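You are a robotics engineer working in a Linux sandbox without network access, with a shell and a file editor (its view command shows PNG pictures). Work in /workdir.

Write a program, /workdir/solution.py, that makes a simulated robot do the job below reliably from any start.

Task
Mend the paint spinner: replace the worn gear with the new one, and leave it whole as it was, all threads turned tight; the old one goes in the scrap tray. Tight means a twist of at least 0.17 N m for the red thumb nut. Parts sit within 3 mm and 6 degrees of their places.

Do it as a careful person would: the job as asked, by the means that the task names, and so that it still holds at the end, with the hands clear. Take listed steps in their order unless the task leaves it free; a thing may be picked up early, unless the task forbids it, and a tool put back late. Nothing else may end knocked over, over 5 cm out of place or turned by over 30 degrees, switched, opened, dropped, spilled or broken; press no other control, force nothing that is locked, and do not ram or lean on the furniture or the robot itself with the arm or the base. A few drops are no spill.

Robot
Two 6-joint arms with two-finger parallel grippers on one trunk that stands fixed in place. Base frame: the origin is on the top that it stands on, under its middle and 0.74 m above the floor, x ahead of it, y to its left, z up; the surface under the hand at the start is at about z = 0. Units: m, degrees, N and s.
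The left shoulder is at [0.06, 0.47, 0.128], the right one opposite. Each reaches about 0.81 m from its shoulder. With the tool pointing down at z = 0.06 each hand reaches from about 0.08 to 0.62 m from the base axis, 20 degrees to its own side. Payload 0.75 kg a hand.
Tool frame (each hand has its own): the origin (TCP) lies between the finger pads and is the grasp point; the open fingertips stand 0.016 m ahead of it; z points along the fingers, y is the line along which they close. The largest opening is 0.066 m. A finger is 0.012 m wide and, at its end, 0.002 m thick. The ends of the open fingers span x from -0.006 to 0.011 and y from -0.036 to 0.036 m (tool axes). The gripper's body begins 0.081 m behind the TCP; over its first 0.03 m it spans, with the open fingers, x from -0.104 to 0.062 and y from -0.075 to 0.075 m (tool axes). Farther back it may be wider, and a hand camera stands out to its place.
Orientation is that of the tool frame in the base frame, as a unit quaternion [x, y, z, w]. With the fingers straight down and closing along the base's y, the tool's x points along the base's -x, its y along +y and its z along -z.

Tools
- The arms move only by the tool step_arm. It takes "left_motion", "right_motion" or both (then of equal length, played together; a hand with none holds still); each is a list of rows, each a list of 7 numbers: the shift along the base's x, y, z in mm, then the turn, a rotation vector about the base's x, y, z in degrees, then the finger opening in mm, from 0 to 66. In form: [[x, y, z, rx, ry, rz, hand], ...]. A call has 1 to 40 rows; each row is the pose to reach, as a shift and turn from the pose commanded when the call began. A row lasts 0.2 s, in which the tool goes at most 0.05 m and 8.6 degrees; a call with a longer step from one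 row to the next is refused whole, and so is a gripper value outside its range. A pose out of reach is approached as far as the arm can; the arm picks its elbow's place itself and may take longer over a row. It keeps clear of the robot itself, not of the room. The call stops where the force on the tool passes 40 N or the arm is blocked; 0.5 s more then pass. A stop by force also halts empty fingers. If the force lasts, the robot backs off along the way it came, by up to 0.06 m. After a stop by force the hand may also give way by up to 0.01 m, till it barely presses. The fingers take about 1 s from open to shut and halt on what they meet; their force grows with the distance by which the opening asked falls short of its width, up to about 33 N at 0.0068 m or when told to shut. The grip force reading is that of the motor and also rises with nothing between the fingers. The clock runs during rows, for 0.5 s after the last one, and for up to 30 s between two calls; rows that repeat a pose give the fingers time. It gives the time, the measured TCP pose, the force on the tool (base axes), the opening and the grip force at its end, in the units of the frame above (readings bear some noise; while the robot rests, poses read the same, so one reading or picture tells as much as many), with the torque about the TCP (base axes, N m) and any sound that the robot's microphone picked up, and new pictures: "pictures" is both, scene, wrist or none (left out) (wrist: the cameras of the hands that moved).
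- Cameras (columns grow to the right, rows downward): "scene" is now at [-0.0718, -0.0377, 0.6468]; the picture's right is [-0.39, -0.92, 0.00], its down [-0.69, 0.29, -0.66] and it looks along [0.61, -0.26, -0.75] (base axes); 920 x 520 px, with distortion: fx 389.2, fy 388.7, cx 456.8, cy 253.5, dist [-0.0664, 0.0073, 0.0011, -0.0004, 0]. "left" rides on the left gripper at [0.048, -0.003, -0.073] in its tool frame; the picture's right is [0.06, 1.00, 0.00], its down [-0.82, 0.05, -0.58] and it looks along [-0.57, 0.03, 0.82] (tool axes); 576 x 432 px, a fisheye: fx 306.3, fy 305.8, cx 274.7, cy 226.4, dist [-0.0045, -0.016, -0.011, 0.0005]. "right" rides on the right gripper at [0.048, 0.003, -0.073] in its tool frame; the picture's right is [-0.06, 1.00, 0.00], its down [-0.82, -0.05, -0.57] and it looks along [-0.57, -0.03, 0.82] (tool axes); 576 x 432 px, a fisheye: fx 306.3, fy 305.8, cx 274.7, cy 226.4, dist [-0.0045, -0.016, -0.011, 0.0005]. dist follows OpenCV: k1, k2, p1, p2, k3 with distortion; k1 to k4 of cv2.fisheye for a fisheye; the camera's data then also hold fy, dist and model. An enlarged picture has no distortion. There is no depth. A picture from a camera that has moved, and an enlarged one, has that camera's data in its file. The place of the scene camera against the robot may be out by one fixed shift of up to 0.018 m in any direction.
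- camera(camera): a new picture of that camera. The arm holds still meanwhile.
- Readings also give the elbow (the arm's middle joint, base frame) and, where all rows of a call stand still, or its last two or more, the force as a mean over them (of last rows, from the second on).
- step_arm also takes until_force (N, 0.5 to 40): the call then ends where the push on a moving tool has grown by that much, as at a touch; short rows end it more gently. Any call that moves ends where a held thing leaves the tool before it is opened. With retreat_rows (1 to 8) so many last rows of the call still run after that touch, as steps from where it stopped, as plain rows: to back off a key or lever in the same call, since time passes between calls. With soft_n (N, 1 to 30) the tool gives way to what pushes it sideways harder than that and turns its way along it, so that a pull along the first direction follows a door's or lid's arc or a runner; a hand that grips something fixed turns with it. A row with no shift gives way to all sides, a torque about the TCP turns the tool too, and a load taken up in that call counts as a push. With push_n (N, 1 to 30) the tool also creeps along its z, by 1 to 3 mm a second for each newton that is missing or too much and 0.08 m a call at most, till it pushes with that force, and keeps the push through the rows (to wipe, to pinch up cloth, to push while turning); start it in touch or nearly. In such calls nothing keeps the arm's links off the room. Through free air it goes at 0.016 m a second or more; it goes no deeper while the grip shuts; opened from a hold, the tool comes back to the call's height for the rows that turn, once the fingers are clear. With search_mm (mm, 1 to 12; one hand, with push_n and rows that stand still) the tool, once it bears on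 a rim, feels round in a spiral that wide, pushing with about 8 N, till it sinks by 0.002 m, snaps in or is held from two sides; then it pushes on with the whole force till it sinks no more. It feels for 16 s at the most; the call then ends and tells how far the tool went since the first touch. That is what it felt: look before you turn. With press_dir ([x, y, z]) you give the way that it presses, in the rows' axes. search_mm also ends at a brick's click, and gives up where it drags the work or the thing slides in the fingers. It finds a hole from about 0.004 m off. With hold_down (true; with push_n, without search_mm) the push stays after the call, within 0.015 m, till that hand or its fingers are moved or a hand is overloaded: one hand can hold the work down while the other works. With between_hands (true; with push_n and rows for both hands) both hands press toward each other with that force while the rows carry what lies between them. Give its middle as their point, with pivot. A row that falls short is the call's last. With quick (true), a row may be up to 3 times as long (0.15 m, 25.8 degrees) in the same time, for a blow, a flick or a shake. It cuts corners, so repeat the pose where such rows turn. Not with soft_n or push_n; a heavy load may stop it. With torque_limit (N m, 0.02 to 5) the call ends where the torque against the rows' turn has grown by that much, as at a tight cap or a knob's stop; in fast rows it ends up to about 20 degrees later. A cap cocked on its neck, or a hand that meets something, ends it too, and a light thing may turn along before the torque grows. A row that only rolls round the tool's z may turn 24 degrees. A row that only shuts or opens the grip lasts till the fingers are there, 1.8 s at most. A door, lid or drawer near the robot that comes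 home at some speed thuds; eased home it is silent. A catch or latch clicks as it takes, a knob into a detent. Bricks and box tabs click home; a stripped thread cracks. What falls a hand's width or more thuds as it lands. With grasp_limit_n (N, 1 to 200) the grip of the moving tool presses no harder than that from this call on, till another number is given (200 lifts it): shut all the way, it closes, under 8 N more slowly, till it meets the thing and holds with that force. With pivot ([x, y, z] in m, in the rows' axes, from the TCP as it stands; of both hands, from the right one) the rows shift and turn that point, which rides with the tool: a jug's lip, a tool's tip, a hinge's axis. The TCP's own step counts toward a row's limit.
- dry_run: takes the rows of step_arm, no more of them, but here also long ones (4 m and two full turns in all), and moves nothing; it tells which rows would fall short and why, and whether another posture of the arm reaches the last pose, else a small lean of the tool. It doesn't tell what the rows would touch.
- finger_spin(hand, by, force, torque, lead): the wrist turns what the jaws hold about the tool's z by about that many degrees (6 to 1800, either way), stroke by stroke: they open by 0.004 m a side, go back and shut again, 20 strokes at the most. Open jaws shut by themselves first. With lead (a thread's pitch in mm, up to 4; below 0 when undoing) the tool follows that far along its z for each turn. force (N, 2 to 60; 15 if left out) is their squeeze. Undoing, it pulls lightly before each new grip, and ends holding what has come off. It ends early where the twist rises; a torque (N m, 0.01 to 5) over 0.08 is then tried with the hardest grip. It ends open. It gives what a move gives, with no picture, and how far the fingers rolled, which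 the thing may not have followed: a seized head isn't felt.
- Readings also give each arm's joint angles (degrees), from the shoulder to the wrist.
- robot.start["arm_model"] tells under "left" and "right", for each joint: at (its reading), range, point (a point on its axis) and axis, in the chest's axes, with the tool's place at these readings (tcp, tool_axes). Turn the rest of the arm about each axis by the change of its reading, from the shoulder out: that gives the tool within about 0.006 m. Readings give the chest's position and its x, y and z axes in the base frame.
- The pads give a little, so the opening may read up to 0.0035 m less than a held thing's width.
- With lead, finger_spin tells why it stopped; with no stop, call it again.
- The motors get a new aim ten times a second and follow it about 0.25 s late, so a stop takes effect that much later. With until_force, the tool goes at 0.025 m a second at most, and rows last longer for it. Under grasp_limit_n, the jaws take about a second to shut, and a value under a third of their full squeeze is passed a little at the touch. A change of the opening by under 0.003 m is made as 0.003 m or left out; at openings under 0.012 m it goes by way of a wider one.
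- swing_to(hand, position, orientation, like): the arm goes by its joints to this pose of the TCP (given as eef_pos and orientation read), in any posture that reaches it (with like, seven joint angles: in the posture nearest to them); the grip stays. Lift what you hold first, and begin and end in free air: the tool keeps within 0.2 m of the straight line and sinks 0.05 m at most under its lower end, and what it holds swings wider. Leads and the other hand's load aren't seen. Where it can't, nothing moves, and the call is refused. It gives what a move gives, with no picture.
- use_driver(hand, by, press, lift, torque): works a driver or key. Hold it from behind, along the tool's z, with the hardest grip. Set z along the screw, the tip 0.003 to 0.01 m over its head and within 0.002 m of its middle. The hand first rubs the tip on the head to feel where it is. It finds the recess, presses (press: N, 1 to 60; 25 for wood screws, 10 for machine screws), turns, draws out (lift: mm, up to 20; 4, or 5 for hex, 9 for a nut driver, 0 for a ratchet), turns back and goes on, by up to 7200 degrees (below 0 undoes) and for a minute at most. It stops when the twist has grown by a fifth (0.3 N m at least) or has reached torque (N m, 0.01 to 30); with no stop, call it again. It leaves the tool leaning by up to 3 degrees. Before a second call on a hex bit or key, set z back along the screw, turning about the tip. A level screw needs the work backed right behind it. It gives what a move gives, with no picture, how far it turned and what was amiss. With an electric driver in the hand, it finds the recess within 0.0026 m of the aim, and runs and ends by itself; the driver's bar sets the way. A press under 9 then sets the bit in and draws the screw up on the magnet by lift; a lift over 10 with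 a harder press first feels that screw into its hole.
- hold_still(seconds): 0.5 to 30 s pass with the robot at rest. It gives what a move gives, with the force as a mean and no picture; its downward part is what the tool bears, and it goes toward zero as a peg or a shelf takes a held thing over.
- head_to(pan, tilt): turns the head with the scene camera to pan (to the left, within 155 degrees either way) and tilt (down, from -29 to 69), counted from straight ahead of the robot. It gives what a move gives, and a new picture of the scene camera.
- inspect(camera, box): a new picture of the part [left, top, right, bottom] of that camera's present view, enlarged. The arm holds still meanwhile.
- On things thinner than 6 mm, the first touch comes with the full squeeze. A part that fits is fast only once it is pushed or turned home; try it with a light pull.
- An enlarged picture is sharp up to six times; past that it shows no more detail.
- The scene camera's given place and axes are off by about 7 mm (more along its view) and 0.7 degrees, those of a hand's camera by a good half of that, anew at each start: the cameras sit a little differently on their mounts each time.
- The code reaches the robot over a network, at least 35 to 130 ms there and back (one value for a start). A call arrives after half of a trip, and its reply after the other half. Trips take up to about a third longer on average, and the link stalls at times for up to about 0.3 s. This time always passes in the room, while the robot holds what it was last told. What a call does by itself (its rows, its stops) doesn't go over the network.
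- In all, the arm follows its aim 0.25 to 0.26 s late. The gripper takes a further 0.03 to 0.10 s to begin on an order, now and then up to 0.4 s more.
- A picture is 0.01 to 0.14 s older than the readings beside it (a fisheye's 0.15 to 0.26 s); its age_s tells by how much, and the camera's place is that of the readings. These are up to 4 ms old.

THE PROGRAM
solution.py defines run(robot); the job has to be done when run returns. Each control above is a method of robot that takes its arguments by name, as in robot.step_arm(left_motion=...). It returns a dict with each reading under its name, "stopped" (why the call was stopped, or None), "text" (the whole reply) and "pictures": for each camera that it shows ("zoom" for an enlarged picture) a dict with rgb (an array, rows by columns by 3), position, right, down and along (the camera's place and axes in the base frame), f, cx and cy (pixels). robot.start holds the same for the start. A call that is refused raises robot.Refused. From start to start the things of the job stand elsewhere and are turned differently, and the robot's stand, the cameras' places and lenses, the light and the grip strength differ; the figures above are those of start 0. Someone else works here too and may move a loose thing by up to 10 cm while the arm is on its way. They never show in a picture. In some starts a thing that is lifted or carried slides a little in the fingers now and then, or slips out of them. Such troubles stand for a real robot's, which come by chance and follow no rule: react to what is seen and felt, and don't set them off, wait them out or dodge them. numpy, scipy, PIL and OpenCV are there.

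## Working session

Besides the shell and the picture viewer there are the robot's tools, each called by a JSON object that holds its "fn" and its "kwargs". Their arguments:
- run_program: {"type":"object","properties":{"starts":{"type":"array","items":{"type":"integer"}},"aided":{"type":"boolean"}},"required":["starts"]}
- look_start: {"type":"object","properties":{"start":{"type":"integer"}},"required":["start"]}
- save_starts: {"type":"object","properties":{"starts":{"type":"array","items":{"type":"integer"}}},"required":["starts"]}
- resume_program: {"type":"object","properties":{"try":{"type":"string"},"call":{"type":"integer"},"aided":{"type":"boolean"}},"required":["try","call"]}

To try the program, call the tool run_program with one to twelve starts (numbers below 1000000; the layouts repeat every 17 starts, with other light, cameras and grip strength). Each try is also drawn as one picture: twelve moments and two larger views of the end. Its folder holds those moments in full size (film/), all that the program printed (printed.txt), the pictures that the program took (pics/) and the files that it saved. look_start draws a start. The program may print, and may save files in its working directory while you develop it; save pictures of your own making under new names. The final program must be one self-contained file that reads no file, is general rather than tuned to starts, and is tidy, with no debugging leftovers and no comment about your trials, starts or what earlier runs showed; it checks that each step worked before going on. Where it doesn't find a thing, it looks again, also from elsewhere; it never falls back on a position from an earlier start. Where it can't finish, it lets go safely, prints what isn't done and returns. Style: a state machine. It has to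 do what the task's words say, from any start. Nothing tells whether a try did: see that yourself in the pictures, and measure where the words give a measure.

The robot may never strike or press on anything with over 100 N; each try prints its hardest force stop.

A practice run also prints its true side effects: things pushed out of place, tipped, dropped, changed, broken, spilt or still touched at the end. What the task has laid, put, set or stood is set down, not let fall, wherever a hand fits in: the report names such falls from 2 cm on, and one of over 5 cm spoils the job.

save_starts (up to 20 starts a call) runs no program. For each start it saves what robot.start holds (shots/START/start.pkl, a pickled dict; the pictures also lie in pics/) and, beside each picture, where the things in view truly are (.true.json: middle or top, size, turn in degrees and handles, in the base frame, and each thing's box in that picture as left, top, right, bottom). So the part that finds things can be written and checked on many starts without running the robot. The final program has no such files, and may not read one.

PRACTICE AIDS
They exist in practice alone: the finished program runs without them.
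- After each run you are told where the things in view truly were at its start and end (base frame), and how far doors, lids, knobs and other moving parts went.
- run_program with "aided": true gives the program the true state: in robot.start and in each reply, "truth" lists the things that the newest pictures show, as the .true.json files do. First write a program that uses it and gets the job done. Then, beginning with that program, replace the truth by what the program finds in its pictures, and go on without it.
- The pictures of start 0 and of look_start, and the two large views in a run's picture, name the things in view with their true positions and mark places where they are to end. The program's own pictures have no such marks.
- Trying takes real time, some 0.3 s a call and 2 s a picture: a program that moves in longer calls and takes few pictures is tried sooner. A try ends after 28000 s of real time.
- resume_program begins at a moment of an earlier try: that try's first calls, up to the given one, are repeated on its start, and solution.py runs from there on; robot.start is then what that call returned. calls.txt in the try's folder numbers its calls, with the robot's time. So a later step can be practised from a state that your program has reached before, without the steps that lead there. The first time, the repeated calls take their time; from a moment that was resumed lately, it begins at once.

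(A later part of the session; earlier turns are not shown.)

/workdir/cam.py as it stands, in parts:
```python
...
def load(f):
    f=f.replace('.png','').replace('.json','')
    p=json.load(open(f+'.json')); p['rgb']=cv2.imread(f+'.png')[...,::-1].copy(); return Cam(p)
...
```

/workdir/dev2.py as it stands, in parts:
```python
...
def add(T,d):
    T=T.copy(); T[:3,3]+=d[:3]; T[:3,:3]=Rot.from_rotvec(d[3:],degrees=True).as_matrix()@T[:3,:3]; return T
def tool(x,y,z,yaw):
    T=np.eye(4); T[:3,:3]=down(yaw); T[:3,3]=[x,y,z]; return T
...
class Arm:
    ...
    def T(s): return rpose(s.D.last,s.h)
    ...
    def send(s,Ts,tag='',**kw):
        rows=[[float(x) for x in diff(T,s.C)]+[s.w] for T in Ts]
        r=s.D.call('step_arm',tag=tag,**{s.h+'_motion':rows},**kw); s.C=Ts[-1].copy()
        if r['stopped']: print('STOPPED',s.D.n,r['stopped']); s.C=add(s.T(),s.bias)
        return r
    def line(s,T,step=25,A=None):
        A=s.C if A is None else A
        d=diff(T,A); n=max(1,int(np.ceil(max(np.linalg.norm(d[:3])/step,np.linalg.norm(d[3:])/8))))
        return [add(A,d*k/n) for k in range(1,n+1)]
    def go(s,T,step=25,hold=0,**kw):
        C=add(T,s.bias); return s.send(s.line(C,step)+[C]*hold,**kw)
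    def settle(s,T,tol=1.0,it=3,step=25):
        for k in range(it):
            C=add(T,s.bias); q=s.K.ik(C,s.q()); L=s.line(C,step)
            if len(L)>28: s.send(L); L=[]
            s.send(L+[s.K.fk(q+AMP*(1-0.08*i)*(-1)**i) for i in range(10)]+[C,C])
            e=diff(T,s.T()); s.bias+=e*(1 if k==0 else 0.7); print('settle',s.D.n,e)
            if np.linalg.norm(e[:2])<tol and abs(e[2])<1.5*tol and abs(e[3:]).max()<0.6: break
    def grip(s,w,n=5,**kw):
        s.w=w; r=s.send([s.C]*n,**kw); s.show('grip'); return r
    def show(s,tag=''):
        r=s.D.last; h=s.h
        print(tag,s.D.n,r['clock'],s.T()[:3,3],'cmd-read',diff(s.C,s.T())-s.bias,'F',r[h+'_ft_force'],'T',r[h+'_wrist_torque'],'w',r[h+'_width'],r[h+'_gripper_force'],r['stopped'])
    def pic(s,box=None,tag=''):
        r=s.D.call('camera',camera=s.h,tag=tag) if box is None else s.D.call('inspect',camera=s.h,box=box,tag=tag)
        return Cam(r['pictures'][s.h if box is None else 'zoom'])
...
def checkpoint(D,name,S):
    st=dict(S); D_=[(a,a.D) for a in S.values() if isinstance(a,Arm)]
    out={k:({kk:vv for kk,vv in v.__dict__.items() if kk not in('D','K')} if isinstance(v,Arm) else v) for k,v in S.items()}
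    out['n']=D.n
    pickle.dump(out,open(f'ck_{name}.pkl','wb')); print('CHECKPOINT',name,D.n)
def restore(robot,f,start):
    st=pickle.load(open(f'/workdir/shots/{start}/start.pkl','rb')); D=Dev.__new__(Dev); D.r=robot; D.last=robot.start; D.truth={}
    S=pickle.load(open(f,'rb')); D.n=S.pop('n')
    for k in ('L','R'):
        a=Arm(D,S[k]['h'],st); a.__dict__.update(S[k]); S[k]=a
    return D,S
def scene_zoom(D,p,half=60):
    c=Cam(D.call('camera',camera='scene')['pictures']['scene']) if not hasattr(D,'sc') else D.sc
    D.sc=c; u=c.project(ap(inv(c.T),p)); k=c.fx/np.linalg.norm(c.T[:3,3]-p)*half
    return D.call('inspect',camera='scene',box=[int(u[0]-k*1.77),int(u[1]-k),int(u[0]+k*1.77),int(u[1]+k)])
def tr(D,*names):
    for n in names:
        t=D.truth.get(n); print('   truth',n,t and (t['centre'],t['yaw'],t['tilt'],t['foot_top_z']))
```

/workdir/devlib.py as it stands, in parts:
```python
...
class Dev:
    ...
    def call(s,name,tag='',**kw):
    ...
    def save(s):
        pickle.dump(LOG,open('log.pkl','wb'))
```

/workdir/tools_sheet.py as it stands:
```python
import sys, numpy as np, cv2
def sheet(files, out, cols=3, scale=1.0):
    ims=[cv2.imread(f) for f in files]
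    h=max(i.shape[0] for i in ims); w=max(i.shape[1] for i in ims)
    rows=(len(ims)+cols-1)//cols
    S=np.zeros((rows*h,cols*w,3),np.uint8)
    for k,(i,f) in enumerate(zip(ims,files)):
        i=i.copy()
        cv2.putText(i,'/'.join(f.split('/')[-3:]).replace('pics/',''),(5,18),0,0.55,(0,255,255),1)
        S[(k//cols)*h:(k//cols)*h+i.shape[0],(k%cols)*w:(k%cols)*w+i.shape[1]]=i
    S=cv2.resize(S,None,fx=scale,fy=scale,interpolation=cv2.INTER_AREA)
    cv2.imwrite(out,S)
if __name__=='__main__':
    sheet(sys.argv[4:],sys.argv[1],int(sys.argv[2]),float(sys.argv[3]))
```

```bash
cd /workdir; sed -n 10,45p runs/006_start0/printed.txt | cut -c1-200; cat runs/006_start0/calls.txt | tr '\n' ';'; ls runs/006_start0/pics/*.png; python - <<'EOF'
import pickle
L=pickle.load(open('runs/006_start0/log.pkl','rb'))
print([r for r in L if r['call']=='finger_spin'][0]['text'][480:])
EOF
python tools_sheet.py view/a.png 3 0.7 $(ls runs/006_start0/pics/*.png | tail -10)
```

```text
CHECKPOINT nut 21
clock: 130.3
left_eef_pos: [0.3954, 0.4677, 0.2318]
left_orientation: [0.001, 1.0, 0.001, -0.009]
left_ft_force: [-1.1, -0.1, 0.1]
left_mean force: [-0.43, -0.04, -0.26]
left_wrist_torque: [-0.02, 0.0, 0.01]
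left_width: 0.066
left_gripper_force: 0.1
left_joint angles: [0.4, -3.9, 0.0, 93.8, -0.1, 91.1, 0.3]
left_elbow: [0.0992, 0.4698, 0.4311]
right_eef_pos: [0.3091, -0.0684, 0.0872]
right_orientation: [0.932, 0.361, 0.014, -0.003]
right_ft_force: [0.2, -0.4, -0.7]
right_mean force: [0.1, 0.09, -0.1]
right_wrist_torque: [0.06, -0.11, -0.02]
right_width: 0.0
right_gripper_force: 24.1
right_join
 22 130.3 [309.1 -68.4  87.2] cmd-read [ -12.7    -9.01   12.45    0.68    3.9  -141.83] F [0.2, -0.4, -0.7] T [0.06, -0.11, -0.02] w 0.0 24.1 the grip shut on nothing
   truth red thumb nut ([0.293, -0.081, 0.085], -56.0, 0, [0.078, 0.092])
   truth paint spinner base ([0.293, -0.081, 0.049], -95.0, 0, [0.008, 0.089])
   truth grey platter ([0.293, -0.081, 0.068], -95.0, 0, [0.058, 0.078])
1 5.2 s step_arm;2 8.6 s step_arm;3 8.7 s camera;4 14.4 s step_arm;5 14.5 s camera;6 18.0 s step_arm;7 18.1 s camera;8 21.6 s step_arm;9 24.8 s step_arm;10 28.0 s step_arm;11 28.1 s camera;12 28.2 s inspect;13 31.6 s step_arm;14 34.8 s step_arm;15 34.9 s inspect;16 35.0 s camera;17 35.1 s inspect;18 37.6 s step_arm;19 38.6 s step_arm;20 38.7 s inspect;21 38.8 s inspect;22 130.3 s finger_spin;23 130.4 s camera;24 130.5 s inspect;runs/006_start0/pics/000_left.png
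runs/006_start0/pics/000_right.png
runs/006_start0/pics/000_scene.png
runs/006_start0/pics/004_right.png
runs/006_start0/pics/007_right.png
runs/006_start0/pics/009_right.png
runs/006_start0/pics/015_right.png
runs/006_start0/pics/016_zoom.png
runs/006_start0/pics/020_zoom.png
runs/006_start0/pics/021_scene.png
runs/006_start0/pics/022_zoom.png
runs/006_start0/pics/025_zoom.png
runs/006_start0/pics/026_zoom.png
runs/006_start0/pics/029_right.png
runs/006_start0/pics/030_zoom.png
 force: [0.1, 0.09, -0.1]
right_wrist_torque: [0.06, -0.11, -0.02]
right_width: 0.0
right_gripper_force: 24.1
right_joint angles: [58.5, 24.9, 0.0, 82.1, -0.7, 71.4, -163.7]
right_elbow: [0.1539, -0.3161, 0.375]
chest position: [-0.0001, 0.0, 0.1279]
chest axes: [[1.0, 0.0, 0.0], [0.0, 1.0, 0.0], [0.0, 0.0, 1.0]]
head pan, tilt: [-23.1, 48.4]
fingers rolled: -65.0
strokes: 4
stopped: the grip shut on nothing
```

View /workdir/view/a.png

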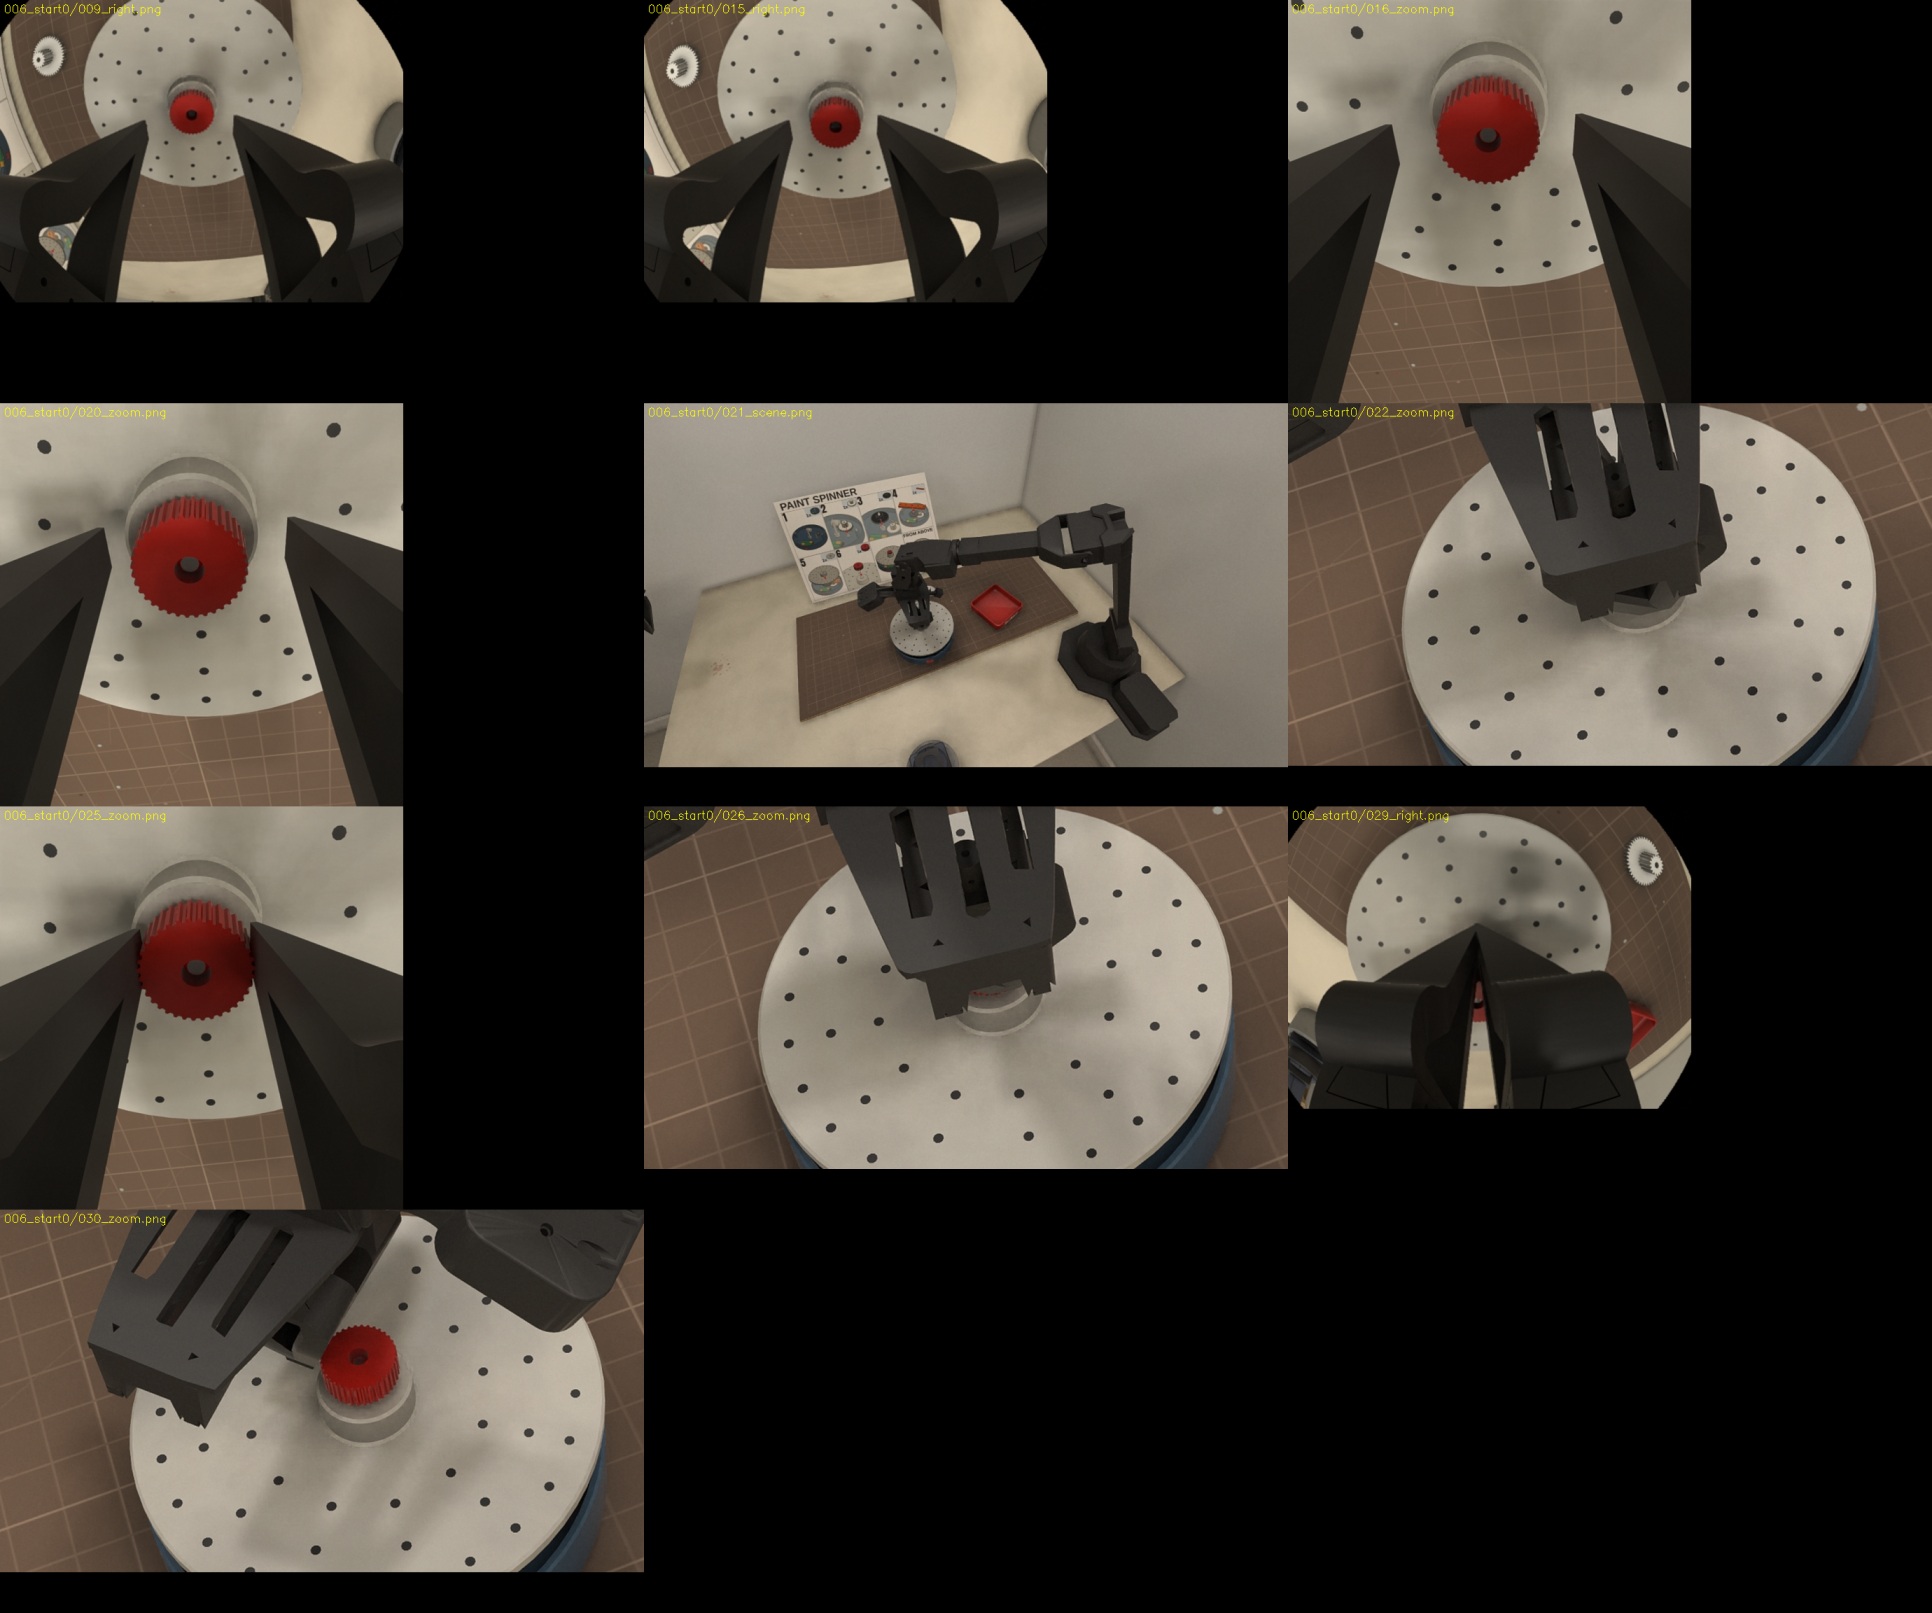

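```bash
cd /workdir; cat >> dev2.py <<'EOF'
def roll(A,deg,rise=0,step=20,**kw):
    n=int(np.ceil(abs(deg)/step)); C=A.C.copy(); rows=[]
    for k in range(1,n+1):
        rows.append([float(x) for x in np.r_[-C[:3,2]*rise*k/n,-C[:3,2]*deg*k/n]]+[A.w])
    r=A.D.call('step_arm',**{A.h+'_motion':rows},**kw)
    A.C=add(C,np.array(rows[-1][:6]))
    if r['stopped']: print('STOPPED',r['stopped']); A.C=add(A.T(),A.bias)
    A.show('roll %d q7 %.1f'%(deg,r[A.h+'_joint angles'][6])); return r
EOF
cat > e5.py <<'EOF'
def run(robot):
    t0=time.time()
    D,S=restore(robot,'/workdir/runs/006_start0/ck_nut.pkl',0); R=S['R']; B=S['B']; c=S['c']
    D.last=D.call('hold_still',seconds=0.5)
    R.grip(36,n=2); print('t',time.time()-t0)
    roll(R,-180); print('t',time.time()-t0)
    R.pic([150,100,400,350]); print('t',time.time()-t0)
    for k in range(2):
        R.grip(0,n=1,grasp_limit_n=30); print('t',time.time()-t0)
        roll(R,160,0.6); tr(D,'red thumb nut','paint spinner base','grey platter'); print('t',time.time()-t0)
        roll(R,150,0.6); tr(D,'red thumb nut','paint spinner base','grey platter')
        R.pic([150,100,400,350]); tr(D,'red thumb nut','paint spinner base','grey platter')
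        R.grip(36,n=1)
        roll(R,-310); print('t',time.time()-t0)
        R.pic([150,100,400,350]); tr(D,'red thumb nut','paint spinner base','grey platter')
    checkpoint(D,'nut2',S)
    D.save()
EOF
cat devlib.py kin.py cam.py dev2.py e5.py > solution.py
```

```text
(no output)
```

{"fn": "resume_program", "kwargs": {"try": "006_start0", "call": 21, "aided": true}}

```text
start 0: the program ran to its end; ended at 65 s after 18 calls; force stops 0; side effects: none; picture: runs/007_start0/film.png
truly, at the start (base frame, m): paint spinner base middle [0.298, -0.077, 0.049], turned -97.0 degrees; new gear middle [0.44, -0.135, 0.019], turned -151.0 degrees; grey platter middle [0.298, -0.077, 0.068], turned -97.0 degrees; red thumb nut middle [0.298, -0.077, 0.085], turned -97.0 degrees; spinner scrap top [0.303, -0.295, 0.012], turned -70.0 degrees; scrap tray middle [0.303, -0.295, 0.021], turned -70.0 degrees; brown work board middle [0.35, -0.132, 0.004], turned -90.0 degrees; leaflet middle [0.627, -0.014, 0.133], turned -92.0 degrees
truly, at the end (base frame, m): paint spinner base middle [0.298, -0.077, 0.049], turned -97.0 degrees; new gear middle [0.44, -0.135, 0.019], turned -151.0 degrees; grey platter middle [0.298, -0.077, 0.068], turned -97.0 degrees; red thumb nut middle [0.298, -0.077, 0.087], turned 162.0 degrees; spinner scrap top [0.303, -0.295, 0.012], turned -70.0 degrees; brown work board middle [0.35, -0.132, 0.004], turned -90.0 degrees; scrap tray middle [0.303, -0.295, 0.021], turned -70.0 degrees; leaflet middle [0.627, -0.014, 0.133], turned -92.0 degrees
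 0.078])
   truth red thumb nut ([0.298, -0.077, 0.086], -148.0, 0, [0.079, 0.093])
   truth paint spinner base ([0.298, -0.077, 0.049], -97.0, 0, [0.008, 0.089])
   truth grey platter ([0.298, -0.077, 0.068], -97.0, 0, [0.058, 0.078])
grip 30 50.4 [298.  -77.6 101.1] cmd-read [-1.61  0.17 -0.25 -0.04 -0.03  0.21] F [-0.1, -1.6, -1.4] T [0.02, -0.12, -0.05] w 0.0358 0.0 None
roll -310 q7 157.4 31 54.2 [297.9 -77.9 101.3] cmd-read [-1.51  0.47 -0.45  0.03  0.02 -0.6 ] F [-0.9, -0.8, -0.2] T [-0.06, -0.05, 0.08] w 0.0358 0.0 None
t 65.96309876441956
   truth red thumb nut ([0.298, -0.077, 0.086], -147.0, 0, [0.079, 0.093])
   truth paint spinner base ([0.298, -0.077, 0.049], -97.0, 0, [0.008, 0.089])
   truth grey platter ([0.298, -0.077, 0.068], -97.0, 0, [0.058, 0.078])
grip 33 55.3 [297.8 -77.9 101.3] cmd-read [-1.41  0.47 -0.45  0.1  -0.08 -0.03] F [-1.4, -3.3, -0.3] T [0.08, -0.1, 0.15] w 0.0237 32.7 None
t 72.47922277450562
roll 160 q7 -0.8 34 57.5 [297.7 -77.8 101.7] cmd-read [-1.31  0.36 -0.25 -0.04  0.1   1.15] F [-3.4, -6.7, -3.9] T [0.26, 0.1, -0.12] w 0.0237 32.5 None
   truth red thumb nut ([0.298, -0.077, 0.086], 11.0, 0, [0.079, 0.093])
   truth paint spinner base ([0.298, -0.077, 0.049], -97.0, 0, [0.008, 0.089])
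   truth grey platter ([0.298, -0.077, 0.068], -97.0, 0, [0.058, 0.078])
t 90.2264153957367
roll 150 q7 -151.0 35 59.7 [297.6 -77.8 102.1] cmd-read [-1.22  0.34 -0.05  0.07 -0.    0.94] F [2.6, 3.6, 2.6] T [0.0, 0.3, -0.08] w 0.0237 33.0 None
   truth red thumb nut ([0.298, -0.077, 0.087], 161.0, 0, [0.08, 0.094])
   truth paint spinner base ([0.298, -0.077, 0.049], -97.0, 0, [0.008, 0.089])
   truth grey platter ([0.298, -0.077, 0.068], -97.0, 0, [0.058, 0.078])
   truth red thumb nut ([0.298, -0.077, 0.087], 162.0, 0, [0.08, 0.094])
   truth paint spinner base ([0.298, -0.077, 0.049], -97.0, 0, [0.008, 0.089])
   truth grey platter ([0.298, -0.077, 0.068], -97.0, 0, [0.058, 0.078])
grip 37 61.2 [297.5 -77.8 102.2] cmd-read [-1.12  0.34 -0.15 -0.04 -0.03  0.68] F [0.8, 2.2, 0.6] T [-0.13, -0.02, -0.01] w 0.0357 0.0 None
roll -310 q7 157.5 38 65.0 [297.6 -77.4 102.4] cmd-read [-1.22 -0.06 -0.35 -0.21  0.12 -0.51] F [-0.8, -1.8, -0.6] T [0.03, -0.03, 0.08] w 0.0357 0.0 None
t 121.33901119232178
   truth red thumb nut ([0.298, -0.077, 0.087], 162.0, 0, [0.08, 0.094])
   truth paint spinner base ([0.298, -0.077, 0.049], -97.0, 0, [0.008, 0.089])
   truth grey platter ([0.298, -0.077, 0.068], -97.0, 0, [0.058, 0.078])
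CHECKPOINT nut2 39
```

```bash
cd /workdir; ls runs
```

```text
002_start0
003_start0
004_start0
004_start3
004_start6
005_start0
005_start3
006_start0
007_start0
```

```bash
cd /workdir; cat > e6.py <<'EOF'
def run(robot):
    t0=time.time()
    D,S=restore(robot,'/workdir/runs/007_start0/ck_nut2.pkl',0); R=S['R']; B=S['B']; c=S['c']
    D.last=D.call('hold_still',seconds=0.5)
    for k in range(8):
        R.grip(0,n=1,grasp_limit_n=20); print('t',time.time()-t0)
        r=roll(R,310,1.2,step=24); print('t',time.time()-t0, [l for l in r['text'].split('\n') if 'sound' in l or 'heard' in l])
        R.pic([150,100,400,350]); tr(D,'red thumb nut','paint spinner base')
        checkpoint(D,'nut3_%d'%k,S)
        if D.truth['red thumb nut']['foot_top_z'][0]>0.0865: break
        R.grip(32,n=1)
        try: roll(R,-310,step=63,quick=True)
        except robot.Refused as e: print('refused',e); roll(R,-310,step=24)
        print('t',time.time()-t0)
        R.pic([150,100,400,350]); tr(D,'red thumb nut')
    D.save()
EOF
cat devlib.py kin.py cam.py dev2.py e6.py > solution.py; tail -3 runs/007_start0/calls.txt
```

```text
37 61.2 s step_arm
38 65.0 s step_arm
39 65.1 s inspect
```

{"fn": "resume_program", "kwargs": {"try": "007_start0", "call": 39, "aided": true}}

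```text
start 0: the program ran to its end; ended at 138 s after 57 calls; force stops 0; side effects: none; picture: runs/008_start0/film.png
truly, at the start (base frame, m): paint spinner base middle [0.298, -0.077, 0.049], turned -97.0 degrees; new gear middle [0.44, -0.135, 0.019], turned -151.0 degrees; grey platter middle [0.298, -0.077, 0.068], turned -97.0 degrees; red thumb nut middle [0.298, -0.077, 0.085], turned -97.0 degrees; spinner scrap top [0.303, -0.295, 0.012], turned -70.0 degrees; scrap tray middle [0.303, -0.295, 0.021], turned -70.0 degrees; brown work board middle [0.35, -0.132, 0.004], turned -90.0 degrees; leaflet middle [0.627, -0.014, 0.133], turned -92.0 degrees
truly, at the end (base frame, m): paint spinner base middle [0.298, -0.077, 0.049], turned -97.0 degrees; new gear middle [0.44, -0.135, 0.019], turned -151.0 degrees; grey platter middle [0.298, -0.077, 0.068], turned -97.0 degrees; red thumb nut middle [0.298, -0.076, 0.091], turned 107.0 degrees; spinner scrap top [0.303, -0.295, 0.012], turned -70.0 degrees; brown work board middle [0.35, -0.132, 0.004], turned -90.0 degrees; scrap tray middle [0.303, -0.295, 0.021], turned -70.0 degrees; leaflet middle [0.627, -0.014, 0.133], turned -92.0 degrees
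 0, [0.085, 0.099])
   truth paint spinner base ([0.298, -0.077, 0.049], -97.0, 0, [0.008, 0.089])
CHECKPOINT nut3_5 73
grip 74 116.8 [298.  -77.9 109.4] cmd-read [-1.65  0.3  -0.15  0.07  0.    0.21] F [0.2, -1.0, -0.9] T [0.06, -0.07, -0.07] w 0.0321 0.1 None
refused row 1 steps farther than a row can; nothing moved
roll -310 q7 157.4 75 120.2 [298.7 -76.5 109.5] cmd-read [-2.35 -1.1  -0.25 -0.28  0.21 -0.6 ] F [4.1, 5.1, 0.9] T [-0.11, 0.06, 0.04] w 0.0321 0.1 None
t 253.82269287109375
   truth red thumb nut ([0.298, -0.077, 0.091], -146.0, 0, [0.084, 0.098])
grip 77 121.5 [298.2 -75.9 109.5] cmd-read [-1.85 -1.7  -0.25 -0.44  0.21 -0.02] F [4.4, 6.1, 1.5] T [-0.06, 0.11, 0.05] w 0.0236 19.1 None
t 261.3178906440735
roll 310 q7 -151.0 78 124.6 [299.1 -77.1 110.4] cmd-read [-2.76 -0.52  0.05 -0.21  0.16  1.05] F [2.1, 2.1, -0.4] T [-0.1, -0.01, -0.07] w 0.0237 19.9 None
t 282.69657135009766 []
   truth red thumb nut ([0.298, -0.077, 0.092], 162.0, 0, [0.085, 0.099])
   truth paint spinner base ([0.298, -0.077, 0.049], -97.0, 0, [0.008, 0.089])
CHECKPOINT nut3_6 79
grip 80 126.2 [298.9 -76.9 110.4] cmd-read [-2.56 -0.72  0.05 -0.32  0.13  0.69] F [-0.2, 1.9, 1.0] T [-0.14, 0.0, -0.01] w 0.0316 0.1 None
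refused row 1 steps farther than a row can; nothing moved
roll -310 q7 157.7 81 129.5 [298.3 -78.  110.4] cmd-read [-1.96  0.38  0.05  0.03  0.01 -0.27] F [-0.1, -1.5, -1.0] T [-0.01, -0.05, 0.05] w 0.0316 0.1 None
t 296.1350326538086
   truth red thumb nut ([0.297, -0.077, 0.091], 161.0, 0, [0.084, 0.098])
grip 83 130.6 [297.8 -77.8 110.6] cmd-read [-1.46  0.18 -0.15  0.01 -0.15  0.13] F [-2.2, -4.5, 0.4] T [0.06, -0.07, 0.01] w 0.0231 18.9 None
t 302.6424493789673
roll 310 q7 -151.1 84 133.8 [298.  -77.3 110.8] cmd-read [-1.66 -0.35  0.85 -0.07  0.08  0.71] F [0.7, 0.2, -0.3] T [-0.13, -0.05, -0.06] w 0.0229 18.7 None
t 323.8793761730194 []
   truth red thumb nut ([0.298, -0.076, 0.091], 107.0, 0, [0.084, 0.098])
   truth paint spinner base ([0.298, -0.077, 0.049], -97.0, 0, [0.008, 0.089])
CHECKPOINT nut3_7 85
grip 86 134.9 [297.5 -77.6 111. ] cmd-read [-1.16 -0.05  0.65  0.1  -0.1   0.1 ] F [-1.3, -2.8, -2.4] T [0.03, -0.08, -0.1] w 0.0319 0.1 None
refused row 1 steps farther than a row can; nothing moved
roll -310 q7 157.5 87 138.2 [297.7 -77.1 111.4] cmd-read [-1.36 -0.55  0.25 -0.04  0.1  -0.6 ] F [-0.9, -2.4, -0.7] T [-0.03, -0.05, 0.07] w 0.0319 0.0 None
t 336.10106205940247
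   truth red thumb nut ([0.298, -0.076, 0.091], 107.0, 0, [0.084, 0.098])
```

```bash
cd /workdir; cat runs/008_start0/printed.txt | cut -c1-200
```

```text
grip 41 67.4 [297.5 -77.5 102.6] cmd-read [-1.12  0.04 -0.55 -0.12  0.19  0.14] F [-1.3, -2.7, -0.1] T [0.09, -0.2, 0.03] w 0.0234 19.5 None
t 6.7430267333984375
roll 310 q7 -151.1 42 70.6 [298.6 -77.1 103.3] cmd-read [-2.22 -0.38 -0.05 -0.24  0.27  0.94] F [0.1, -0.5, -4.2] T [0.01, -0.01, -0.08] w 0.0225 19.2 None
t 30.717348098754883 []
   truth red thumb nut ([0.298, -0.077, 0.088], 105.0, 0, [0.08, 0.095])
   truth paint spinner base ([0.298, -0.077, 0.049], -97.0, 0, [0.008, 0.089])
CHECKPOINT nut3_0 43
grip 44 71.7 [298.1 -77.4 103.3] cmd-read [-1.72 -0.08 -0.05 -0.18  0.05  0.35] F [0.5, 0.7, -1.5] T [0.04, -0.08, -0.07] w 0.0325 0.0 None
refused row 1 steps farther than a row can; nothing moved
roll -310 q7 157.5 45 75.0 [297.6 -77.2 103.5] cmd-read [-1.22 -0.28 -0.25 -0.21  0.12 -0.6 ] F [-0.4, -2.3, -1.5] T [-0.03, -0.06, 0.08] w 0.0325 0.1 None
t 43.49082565307617
   truth red thumb nut ([0.298, -0.077, 0.088], 105.0, 0, [0.081, 0.095])
grip 47 76.5 [297.8 -77.3 103.5] cmd-read [-1.42 -0.18 -0.25 -0.13  0.03 -0.11] F [-1.5, -2.8, 0.1] T [0.15, 0.12, 0.08] w 0.0223 17.9 None
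t 50.88566994667053
roll 310 q7 -151.2 48 79.8 [298.4 -77.5 104.4] cmd-read [-2.03 -0.    0.05 -0.1   0.19  0.83] F [-1.7, -3.9, 0.0] T [0.12, -0.03, -0.07] w 0.0223 17.8 None
t 75.2302348613739 []
   truth red thumb nut ([0.298, -0.077, 0.088], 54.0, 0, [0.081, 0.095])
   truth paint spinner base ([0.298, -0.077, 0.049], -97.0, 0, [0.008, 0.089])
CHECKPOINT nut3_1 49
grip 50 81.0 [298.1 -77.5 104.5] cmd-read [-1.73 -0.   -0.05 -0.07  0.08  0.35] F [-2.0, -2.6, -1.5] T [0.03, -0.1, -0.01] w 0.0324 0.1 None
refused row 1 steps farther than a row can; nothing moved
roll -310 q7 157.3 51 84.3 [298.2 -77.5 104.7] cmd-read [-1.83 -0.   -0.25 -0.12  0.19 -0.76] F [1.0, 2.5, -0.9] T [-0.07, -0.05, 0.11] w 0.0324 0.0 None
t 86.42664098739624
   truth red thumb nut ([0.298, -0.077, 0.088], 54.0, 0, [0.081, 0.095])
grip 53 85.8 [298.  -77.4 104.8] cmd-read [-1.63 -0.1  -0.35 -0.05  0.1  -0.02] F [0.9, 1.3, -1.1] T [-0.1, 0.05, 0.09] w 0.0229 17.1 None
t 93.31249690055847
roll 310 q7 -151.1 54 89.0 [298.3 -77.7 105.6] cmd-read [-1.93  0.17  0.05  0.04  0.11  0.94] F [-4.6, -7.3, -6.5] T [0.17, -0.14, -0.06] w 0.0226 20.2 None
t 112.60175466537476 []
   truth red thumb nut ([0.298, -0.077, 0.089], 4.0, 0, [0.082, 0.096])
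   truth paint spinner base ([0.298, -0.077, 0.049], -97.0, 0, [0.008, 0.089])
CHECKPOINT nut3_2 55
grip 56 90.1 [298.1 -76.6 105.6] cmd-read [-1.73 -0.93  0.05 -0.18  0.05  0.32] F [2.1, 4.4, 0.6] T [-0.15, 0.02, -0.03] w 0.0316 0.1 None
refused row 1 steps farther than a row can; nothing moved
roll -310 q7 157.5 57 93.4 [298.2 -76.5 105.8] cmd-read [-1.83 -1.03 -0.15 -0.21  0.12 -0.51] F [1.6, 1.7, -1.3] T [0.04, -0.07, 0.05] w 0.0316 0.1 None
t 123.28295302391052
   truth red thumb nut ([0.298, -0.077, 0.089], 5.0, 0, [0.082, 0.096])
grip 59 94.7 [297.8 -76.8 105.9] cmd-read [-1.43 -0.73 -0.25 -0.13  0.03 -0.03] F [-1.6, -3.8, -0.1] T [0.1, -0.15, 0.06] w 0.0232 18.4 None
t 129.6226921081543
roll 310 q7 -151.1 60 97.9 [298.7 -77.4 106.5] cmd-read [-2.34 -0.15  0.35 -0.1   0.19  0.94] F [-2.4, -4.9, 0.0] T [-0.03, 0.03, -0.1] w 0.0232 18.0 None
t 151.40343117713928 []
   truth red thumb nut ([0.298, -0.077, 0.09], -45.0, 0, [0.083, 0.097])
   truth paint spinner base ([0.298, -0.077, 0.049], -97.0, 0, [0.008, 0.089])
CHECKPOINT nut3_3 61
grip 62 99.0 [298.5 -77.3 106.5] cmd-read [-2.14 -0.25  0.35 -0.21  0.16  0.32] F [0.2, 0.8, -0.9] T [0.0, -0.09, 0.04] w 0.0323 0.0 None
refused row 1 steps farther than a row can; nothing moved
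roll -310 q7 157.5 63 102.4 [298.6 -77.3 106.7] cmd-read [-2.24 -0.25  0.15 -0.12  0.19 -0.6 ] F [-1.2, -2.3, -1.5] T [-0.02, -0.06, 0.1] w 0.0323 0.0 None
t 163.7392179965973
   truth red thumb nut ([0.298, -0.077, 0.09], -45.0, 0, [0.083, 0.097])
grip 65 103.7 [297.7 -77.1 106.8] cmd-read [-1.34 -0.45  0.05 -0.13  0.03 -0.03] F [-1.3, -2.1, 0.1] T [0.12, 0.03, 0.08] w 0.0238 19.2 None
t 170.08967089653015
roll 310 q7 -150.9 66 106.9 [298.2 -77.2 107.9] cmd-read [-1.85 -0.38  0.15 -0.1   0.19  1.05] F [-1.8, -4.0, -0.4] T [0.14, 0.08, -0.08] w 0.0238 19.1 None
t 196.89737582206726 []
   truth red thumb nut ([0.298, -0.077, 0.091], -96.0, 0, [0.084, 0.098])
   truth paint spinner base ([0.298, -0.077, 0.049], -97.0, 0, [0.008, 0.089])
CHECKPOINT nut3_4 67
grip 68 108.0 [297.9 -77.1 108. ] cmd-read [-1.55 -0.48  0.05 -0.18  0.05  0.57] F [-2.2, -4.5, -1.9] T [0.08, -0.1, -0.01] w 0.0319 0.1 None
refused row 1 steps farther than a row can; nothing moved
roll -310 q7 157.4 69 111.2 [297.8 -77.3 108.2] cmd-read [-1.45 -0.28 -0.15 -0.04  0.1  -0.6 ] F [-0.4, -1.1, -0.3] T [-0.14, -0.02, 0.07] w 0.0319 0.0 None
t 209.15787172317505
   truth red thumb nut ([0.298, -0.077, 0.091], -96.0, 0, [0.084, 0.098])
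grip 71 112.5 [297.9 -76.5 108.2] cmd-read [-1.55 -1.08 -0.15 -0.37  0.13  0.05] F [1.4, 1.5, 0.5] T [-0.01, 0.11, 0.02] w 0.0241 18.7 None
t 216.6157684326172
roll 310 q7 -151.3 72 115.7 [298.5 -77.6 109.3] cmd-read [-2.15  0.   -0.05 -0.1   0.19  0.69] F [-1.0, -1.1, -1.7] T [0.13, -0.18, -0.07] w 0.0241 19.0 None
t 241.61008501052856 []
   truth red thumb nut ([0.298, -0.077, 0.092], -146.0, 0, [0.085, 0.099])
   truth paint spinner base ([0.298, -0.077, 0.049], -97.0, 0, [0.008, 0.089])
CHECKPOINT nut3_5 73
grip 74 116.8 [298.  -77.9 109.4] cmd-read [-1.65  0.3  -0.15  0.07  0.    0.21] F [0.2, -1.0, -0.9] T [0.06, -0.07, -0.07] w 0.0321 0.1 None
refused row 1 steps farther than a row can; nothing moved
roll -310 q7 157.4 75 120.2 [298.7 -76.5 109.5] cmd-read [-2.35 -1.1  -0.25 -0.28  0.21 -0.6 ] F [4.1, 5.1, 0.9] T [-0.11, 0.06, 0.04] w 0.0321 0.1 None
t 253.82269287109375
   truth red thumb nut ([0.298, -0.077, 0.091], -146.0, 0, [0.084, 0.098])
grip 77 121.5 [298.2 -75.9 109.5] cmd-read [-1.85 -1.7  -0.25 -0.44  0.21 -0.02] F [4.4, 6.1, 1.5] T [-0.06, 0.11, 0.05] w 0.0236 19.1 None
t 261.3178906440735
roll 310 q7 -151.0 78 124.6 [299.1 -77.1 110.4] cmd-read [-2.76 -0.52  0.05 -0.21  0.16  1.05] F [2.1, 2.1, -0.4] T [-0.1, -0.01, -0.07] w 0.0237 19.9 None
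t 282.69657135009766 []
   truth red thumb nut ([0.298, -0.077, 0.092], 162.0, 0, [0.085, 0.099])
   truth paint spinner base ([0.298, -0.077, 0.049], -97.0, 0, [0.008, 0.089])
CHECKPOINT nut3_6 79
grip 80 126.2 [298.9 -76.9 110.4] cmd-read [-2.56 -0.72  0.05 -0.32  0.13  0.69] F [-0.2, 1.9, 1.0] T [-0.14, 0.0, -0.01] w 0.0316 0.1 None
refused row 1 steps farther than a row can; nothing moved
roll -310 q7 157.7 81 129.5 [298.3 -78.  110.4] cmd-read [-1.96  0.38  0.05  0.03  0.01 -0.27] F [-0.1, -1.5, -1.0] T [-0.01, -0.05, 0.05] w 0.0316 0.1 None
t 296.1350326538086
   truth red thumb nut ([0.297, -0.077, 0.091], 161.0, 0, [0.084, 0.098])
grip 83 130.6 [297.8 -77.8 110.6] cmd-read [-1.46  0.18 -0.15  0.01 -0.15  0.13] F [-2.2, -4.5, 0.4] T [0.06, -0.07, 0.01] w 0.0231 18.9 None
t 302.6424493789673
roll 310 q7 -151.1 84 133.8 [298.  -77.3 110.8] cmd-read [-1.66 -0.35  0.85 -0.07  0.08  0.71] F [0.7, 0.2, -0.3] T [-0.13, -0.05, -0.06] w 0.0229 18.7 None
t 323.8793761730194 []
   truth red thumb nut ([0.298, -0.076, 0.091], 107.0, 0, [0.084, 0.098])
   truth paint spinner base ([0.298, -0.077, 0.049], -97.0, 0, [0.008, 0.089])
CHECKPOINT nut3_7 85
grip 86 134.9 [297.5 -77.6 111. ] cmd-read [-1.16 -0.05  0.65  0.1  -0.1   0.1 ] F [-1.3, -2.8, -2.4] T [0.03, -0.08, -0.1] w 0.0319 0.1 None
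refused row 1 steps farther than a row can; nothing moved
roll -310 q7 157.5 87 138.2 [297.7 -77.1 111.4] cmd-read [-1.36 -0.55  0.25 -0.04  0.1  -0.6 ] F [-0.9, -2.4, -0.7] T [-0.03, -0.05, 0.07] w 0.0319 0.0 None
t 336.10106205940247
   truth red thumb nut ([0.298, -0.076, 0.091], 107.0, 0, [0.084, 0.098])
```

```bash
cd /workdir; cat >> dev2.py <<'EOF'
def setdown(A,x,y,z,yaw,high,name,opening,B=np.eye(4)):
    """z: TCP height at touch"""
    A.go(tool(x,y,high,yaw),step=40)
    A.go(tool(x,y,z+12,yaw),hold=2); A.show('above'); A.pic()
    for k in range(9):
        A.send([add(A.C,np.r_[0,0,-3,0,0,0])]); A.show('down')
        if A.C[2,3]-A.bias[2]-A.T()[2,3]<-9: break
    A.pic(); tr(A.D,name)
    A.grip(opening,n=1)
    A.go(tool(x,y,z+50,yaw),hold=2); A.pic(); A.pic([150,50,400,300]); tr(A.D,name)
EOF
cat > e7.py <<'EOF'
def run(robot):
    t0=time.time()
    D,S=restore(robot,'/workdir/runs/008_start0/ck_nut3_6.pkl',0); R=S['R']; B=S['B']; c=S['c']
    D.last=D.call('hold_still',seconds=0.5)
    R.send(R.line(add(R.C,np.r_[0,0,25,0,0,0]),5)); R.show('lift'); print('t',time.time()-t0)
    roll(R,-130,step=24)
    R.pic([150,100,400,350]); tr(D,'red thumb nut')
    setdown(R,130,-20,18,-95,130,'red thumb nut',44); print('t',time.time()-t0)
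    R.go(tool(130,-20,130,-95)); R.w=46
    R.settle(B@tool(0,0,112,0),it=2); R.pic(); R.pic([150,100,400,350]);scene_zoom(D,np.r_[c[:2],75])
    R.settle(B@tool(0,0,80,0),step=8)
    R.grip(0,n=1,grasp_limit_n=25); R.pic(); R.pic([150,100,400,350])
    checkpoint(D,'plat',S); print('t',time.time()-t0)
    R.send(R.line(add(R.C,np.r_[0,0,50,0,0,0]),5)+[add(R.C,np.r_[0,0,50,0,0,0])]*2); R.show('lift'); R.pic(); tr(D,'grey platter','paint spinner base')
    setdown(R,80,-220,22,-95,135,'grey platter',50); print('t',time.time()-t0)
    scene_zoom(D,np.r_[c[:2],45],90); print(D.truth)
    R.go(tool(80,-220,130,-95)); R.w=66
    for dy in (90,0):
        R.go(B@tool(0,0,125,dy),hold=3); R.pic(); R.pic([130,20,430,320])
    checkpoint(D,'open',S); print('t',time.time()-t0)
    D.save()
EOF
cat devlib.py kin.py cam.py dev2.py e7.py > solution.py
```

```text
(no output)
```

{"fn": "resume_program", "kwargs": {"try": "008_start0", "call": 79, "aided": true}}

```text
start 0: the program ran to its end; ended at 177 s after 48 calls; force stops 0; side effects: none; picture: runs/009_start0/film.png
truly, at the start (base frame, m): paint spinner base middle [0.298, -0.077, 0.049], turned -97.0 degrees; new gear middle [0.44, -0.135, 0.019], turned -151.0 degrees; grey platter middle [0.298, -0.077, 0.068], turned -97.0 degrees; red thumb nut middle [0.298, -0.077, 0.085], turned -97.0 degrees; spinner scrap top [0.303, -0.295, 0.012], turned -70.0 degrees; scrap tray middle [0.303, -0.295, 0.021], turned -70.0 degrees; brown work board middle [0.35, -0.132, 0.004], turned -90.0 degrees; leaflet middle [0.627, -0.014, 0.133], turned -92.0 degrees
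truly, at the end (base frame, m): paint spinner base middle [0.298, -0.077, 0.049], turned -97.0 degrees; new gear middle [0.44, -0.135, 0.019], turned -151.0 degrees; black gear middle [0.298, -0.077, 0.04], turned -97.0 degrees; orange gear bridge middle [0.298, -0.077, 0.053], turned -97.0 degrees; grey platter middle [0.083, -0.218, 0.01], turned -91.0 degrees; red thumb nut middle [0.134, -0.014, 0.007], turned 36.0 degrees; worn gear middle [0.294, -0.11, 0.036], turned -97.0 degrees; spinner scrap top [0.303, -0.295, 0.012], turned -70.0 degrees; brown work board middle [0.35, -0.132, 0.004], turned -90.0 degrees; scrap tray middle [0.303, -0.295, 0.021], turned -70.0 degrees; leaflet middle [0.627, -0.014, 0.133], turned -92.0 degrees
one
   truth grey platter ([0.297, -0.078, 0.108], -95.0, 3, [0.094, 0.123])
   truth paint spinner base ([0.298, -0.077, 0.049], -97.0, 0, [0.008, 0.089])
above 112 164.4 [  82.5 -220.5   42.9] cmd-read [-2.5   0.5  -8.9  -0.86  0.76  0.52] F [0.9, 0.7, 1.2] T [-0.12, 0.1, 0.02] w 0.0315 22.8 None
down 114 165.3 [  82.5 -219.7   40.1] cmd-read [-2.5  -0.3  -9.1  -0.94  0.85  0.52] F [0.6, 0.9, 1.4] T [-0.1, 0.03, 0.02] w 0.0315 22.9 None
   truth grey platter ([0.082, -0.218, 0.028], -91.0, 1, [0.016, 0.039])
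grip 116 166.4 [  82.7 -219.9   39.7] cmd-read [-2.7  -0.1  -8.7  -0.94  0.85  0.52] F [0.4, 1.9, 3.2] T [-0.13, 0.08, -0.09] w 0.0505 0.1 None
   truth grey platter ([0.083, -0.218, 0.01], -91.0, 0, [0.0, 0.02])
t 182.77319192886353
{'paint spinner base': {'name': 'paint spinner base', 'centre': [0.298, -0.077, 0.049], 'size': [0.16, 0.16, 0.081], 'yaw': -97.0, 'tilt': 0, 'foot_top_z': [0.008, 0.089]}, 'new gear': {'name': 'new gear', 'centre': [0.44, -0.135, 0.019], 'size': [0.042, 0.042, 0.021], 'yaw': -151.0, 'tilt': 0, 'foot_top_z': [0.008, 0.029]}, 'grey platter': {'name': 'grey platter', 'centre': [0.083, -0.218, 0.01], 'size': [0.16, 0.16, 0.02], 'yaw': -91.0, 'tilt': 0, 'foot_top_z': [0.0, 0.02]}, 'red thumb nut': {'name': 'red thumb nut', 'centre': [0.134, -0.014, 0.007], 'size': [0.025, 0.025, 0.014], 'yaw': 36.0, 'tilt': 0, 'foot_top_z': [0.0, 0.014]}, 'spinner scrap': {'name': 'spinner scrap', 'top': [0.303, -0.295, 0.012], 'size': [0.104, 0.104], 'yaw': -70.0}, 'brown work board': {'name': 'brown work board', 'centre': [0.35, -0.132, 0.004], 'size': [0.76, 0.3, 0.008], 'yaw': -90.0, 'tilt': 0, 'foot_top_z': [0.0, 0.008]}, 'scrap tray': {'name': 'scrap tray', 'centre': [0.303, -0.295, 0.021], 'size': [0.11, 0.11, 0.026], 'yaw': -70.0, 'tilt': 0, 'foot_top_z': [0.008, 0.034]}, 'leaflet': {'name': 'leaflet', 'centre': [0.627, -0.014, 0.133], 'size': [0.42, 0.193, 0.265], 'yaw': -92.0, 'tilt': 0, 'foot_top_z': [0.0, 0.265]}, 'orange gear bridge': {'name': 'orange gear bridge', 'centre': [0.298, -0.077, 0.053], 'size': [0.146, 0.028, 0.01], 'yaw': -97.0, 'tilt': 0, 'foot_top_z': [0.048, 0.058]}, 'black gear': {'name': 'black gear', 'centre': [0.298, -0.077, 0.04], 'size': [0.051, 0.051, 0.015], 'yaw': -97.0, 'tilt': 0, 'foot_top_z': [0.032, 0.047]}, 'worn gear':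 {'name': 'worn gear', 'centre': [0.294, -0.11, 0.036], 'size': [0.042, 0.042, 0.021], 'yaw': -97.0, 'tilt': 0, 'foot_top_z': [0.025, 0.046]}}
CHECKPOINT open 127
t 207.1688711643219
```

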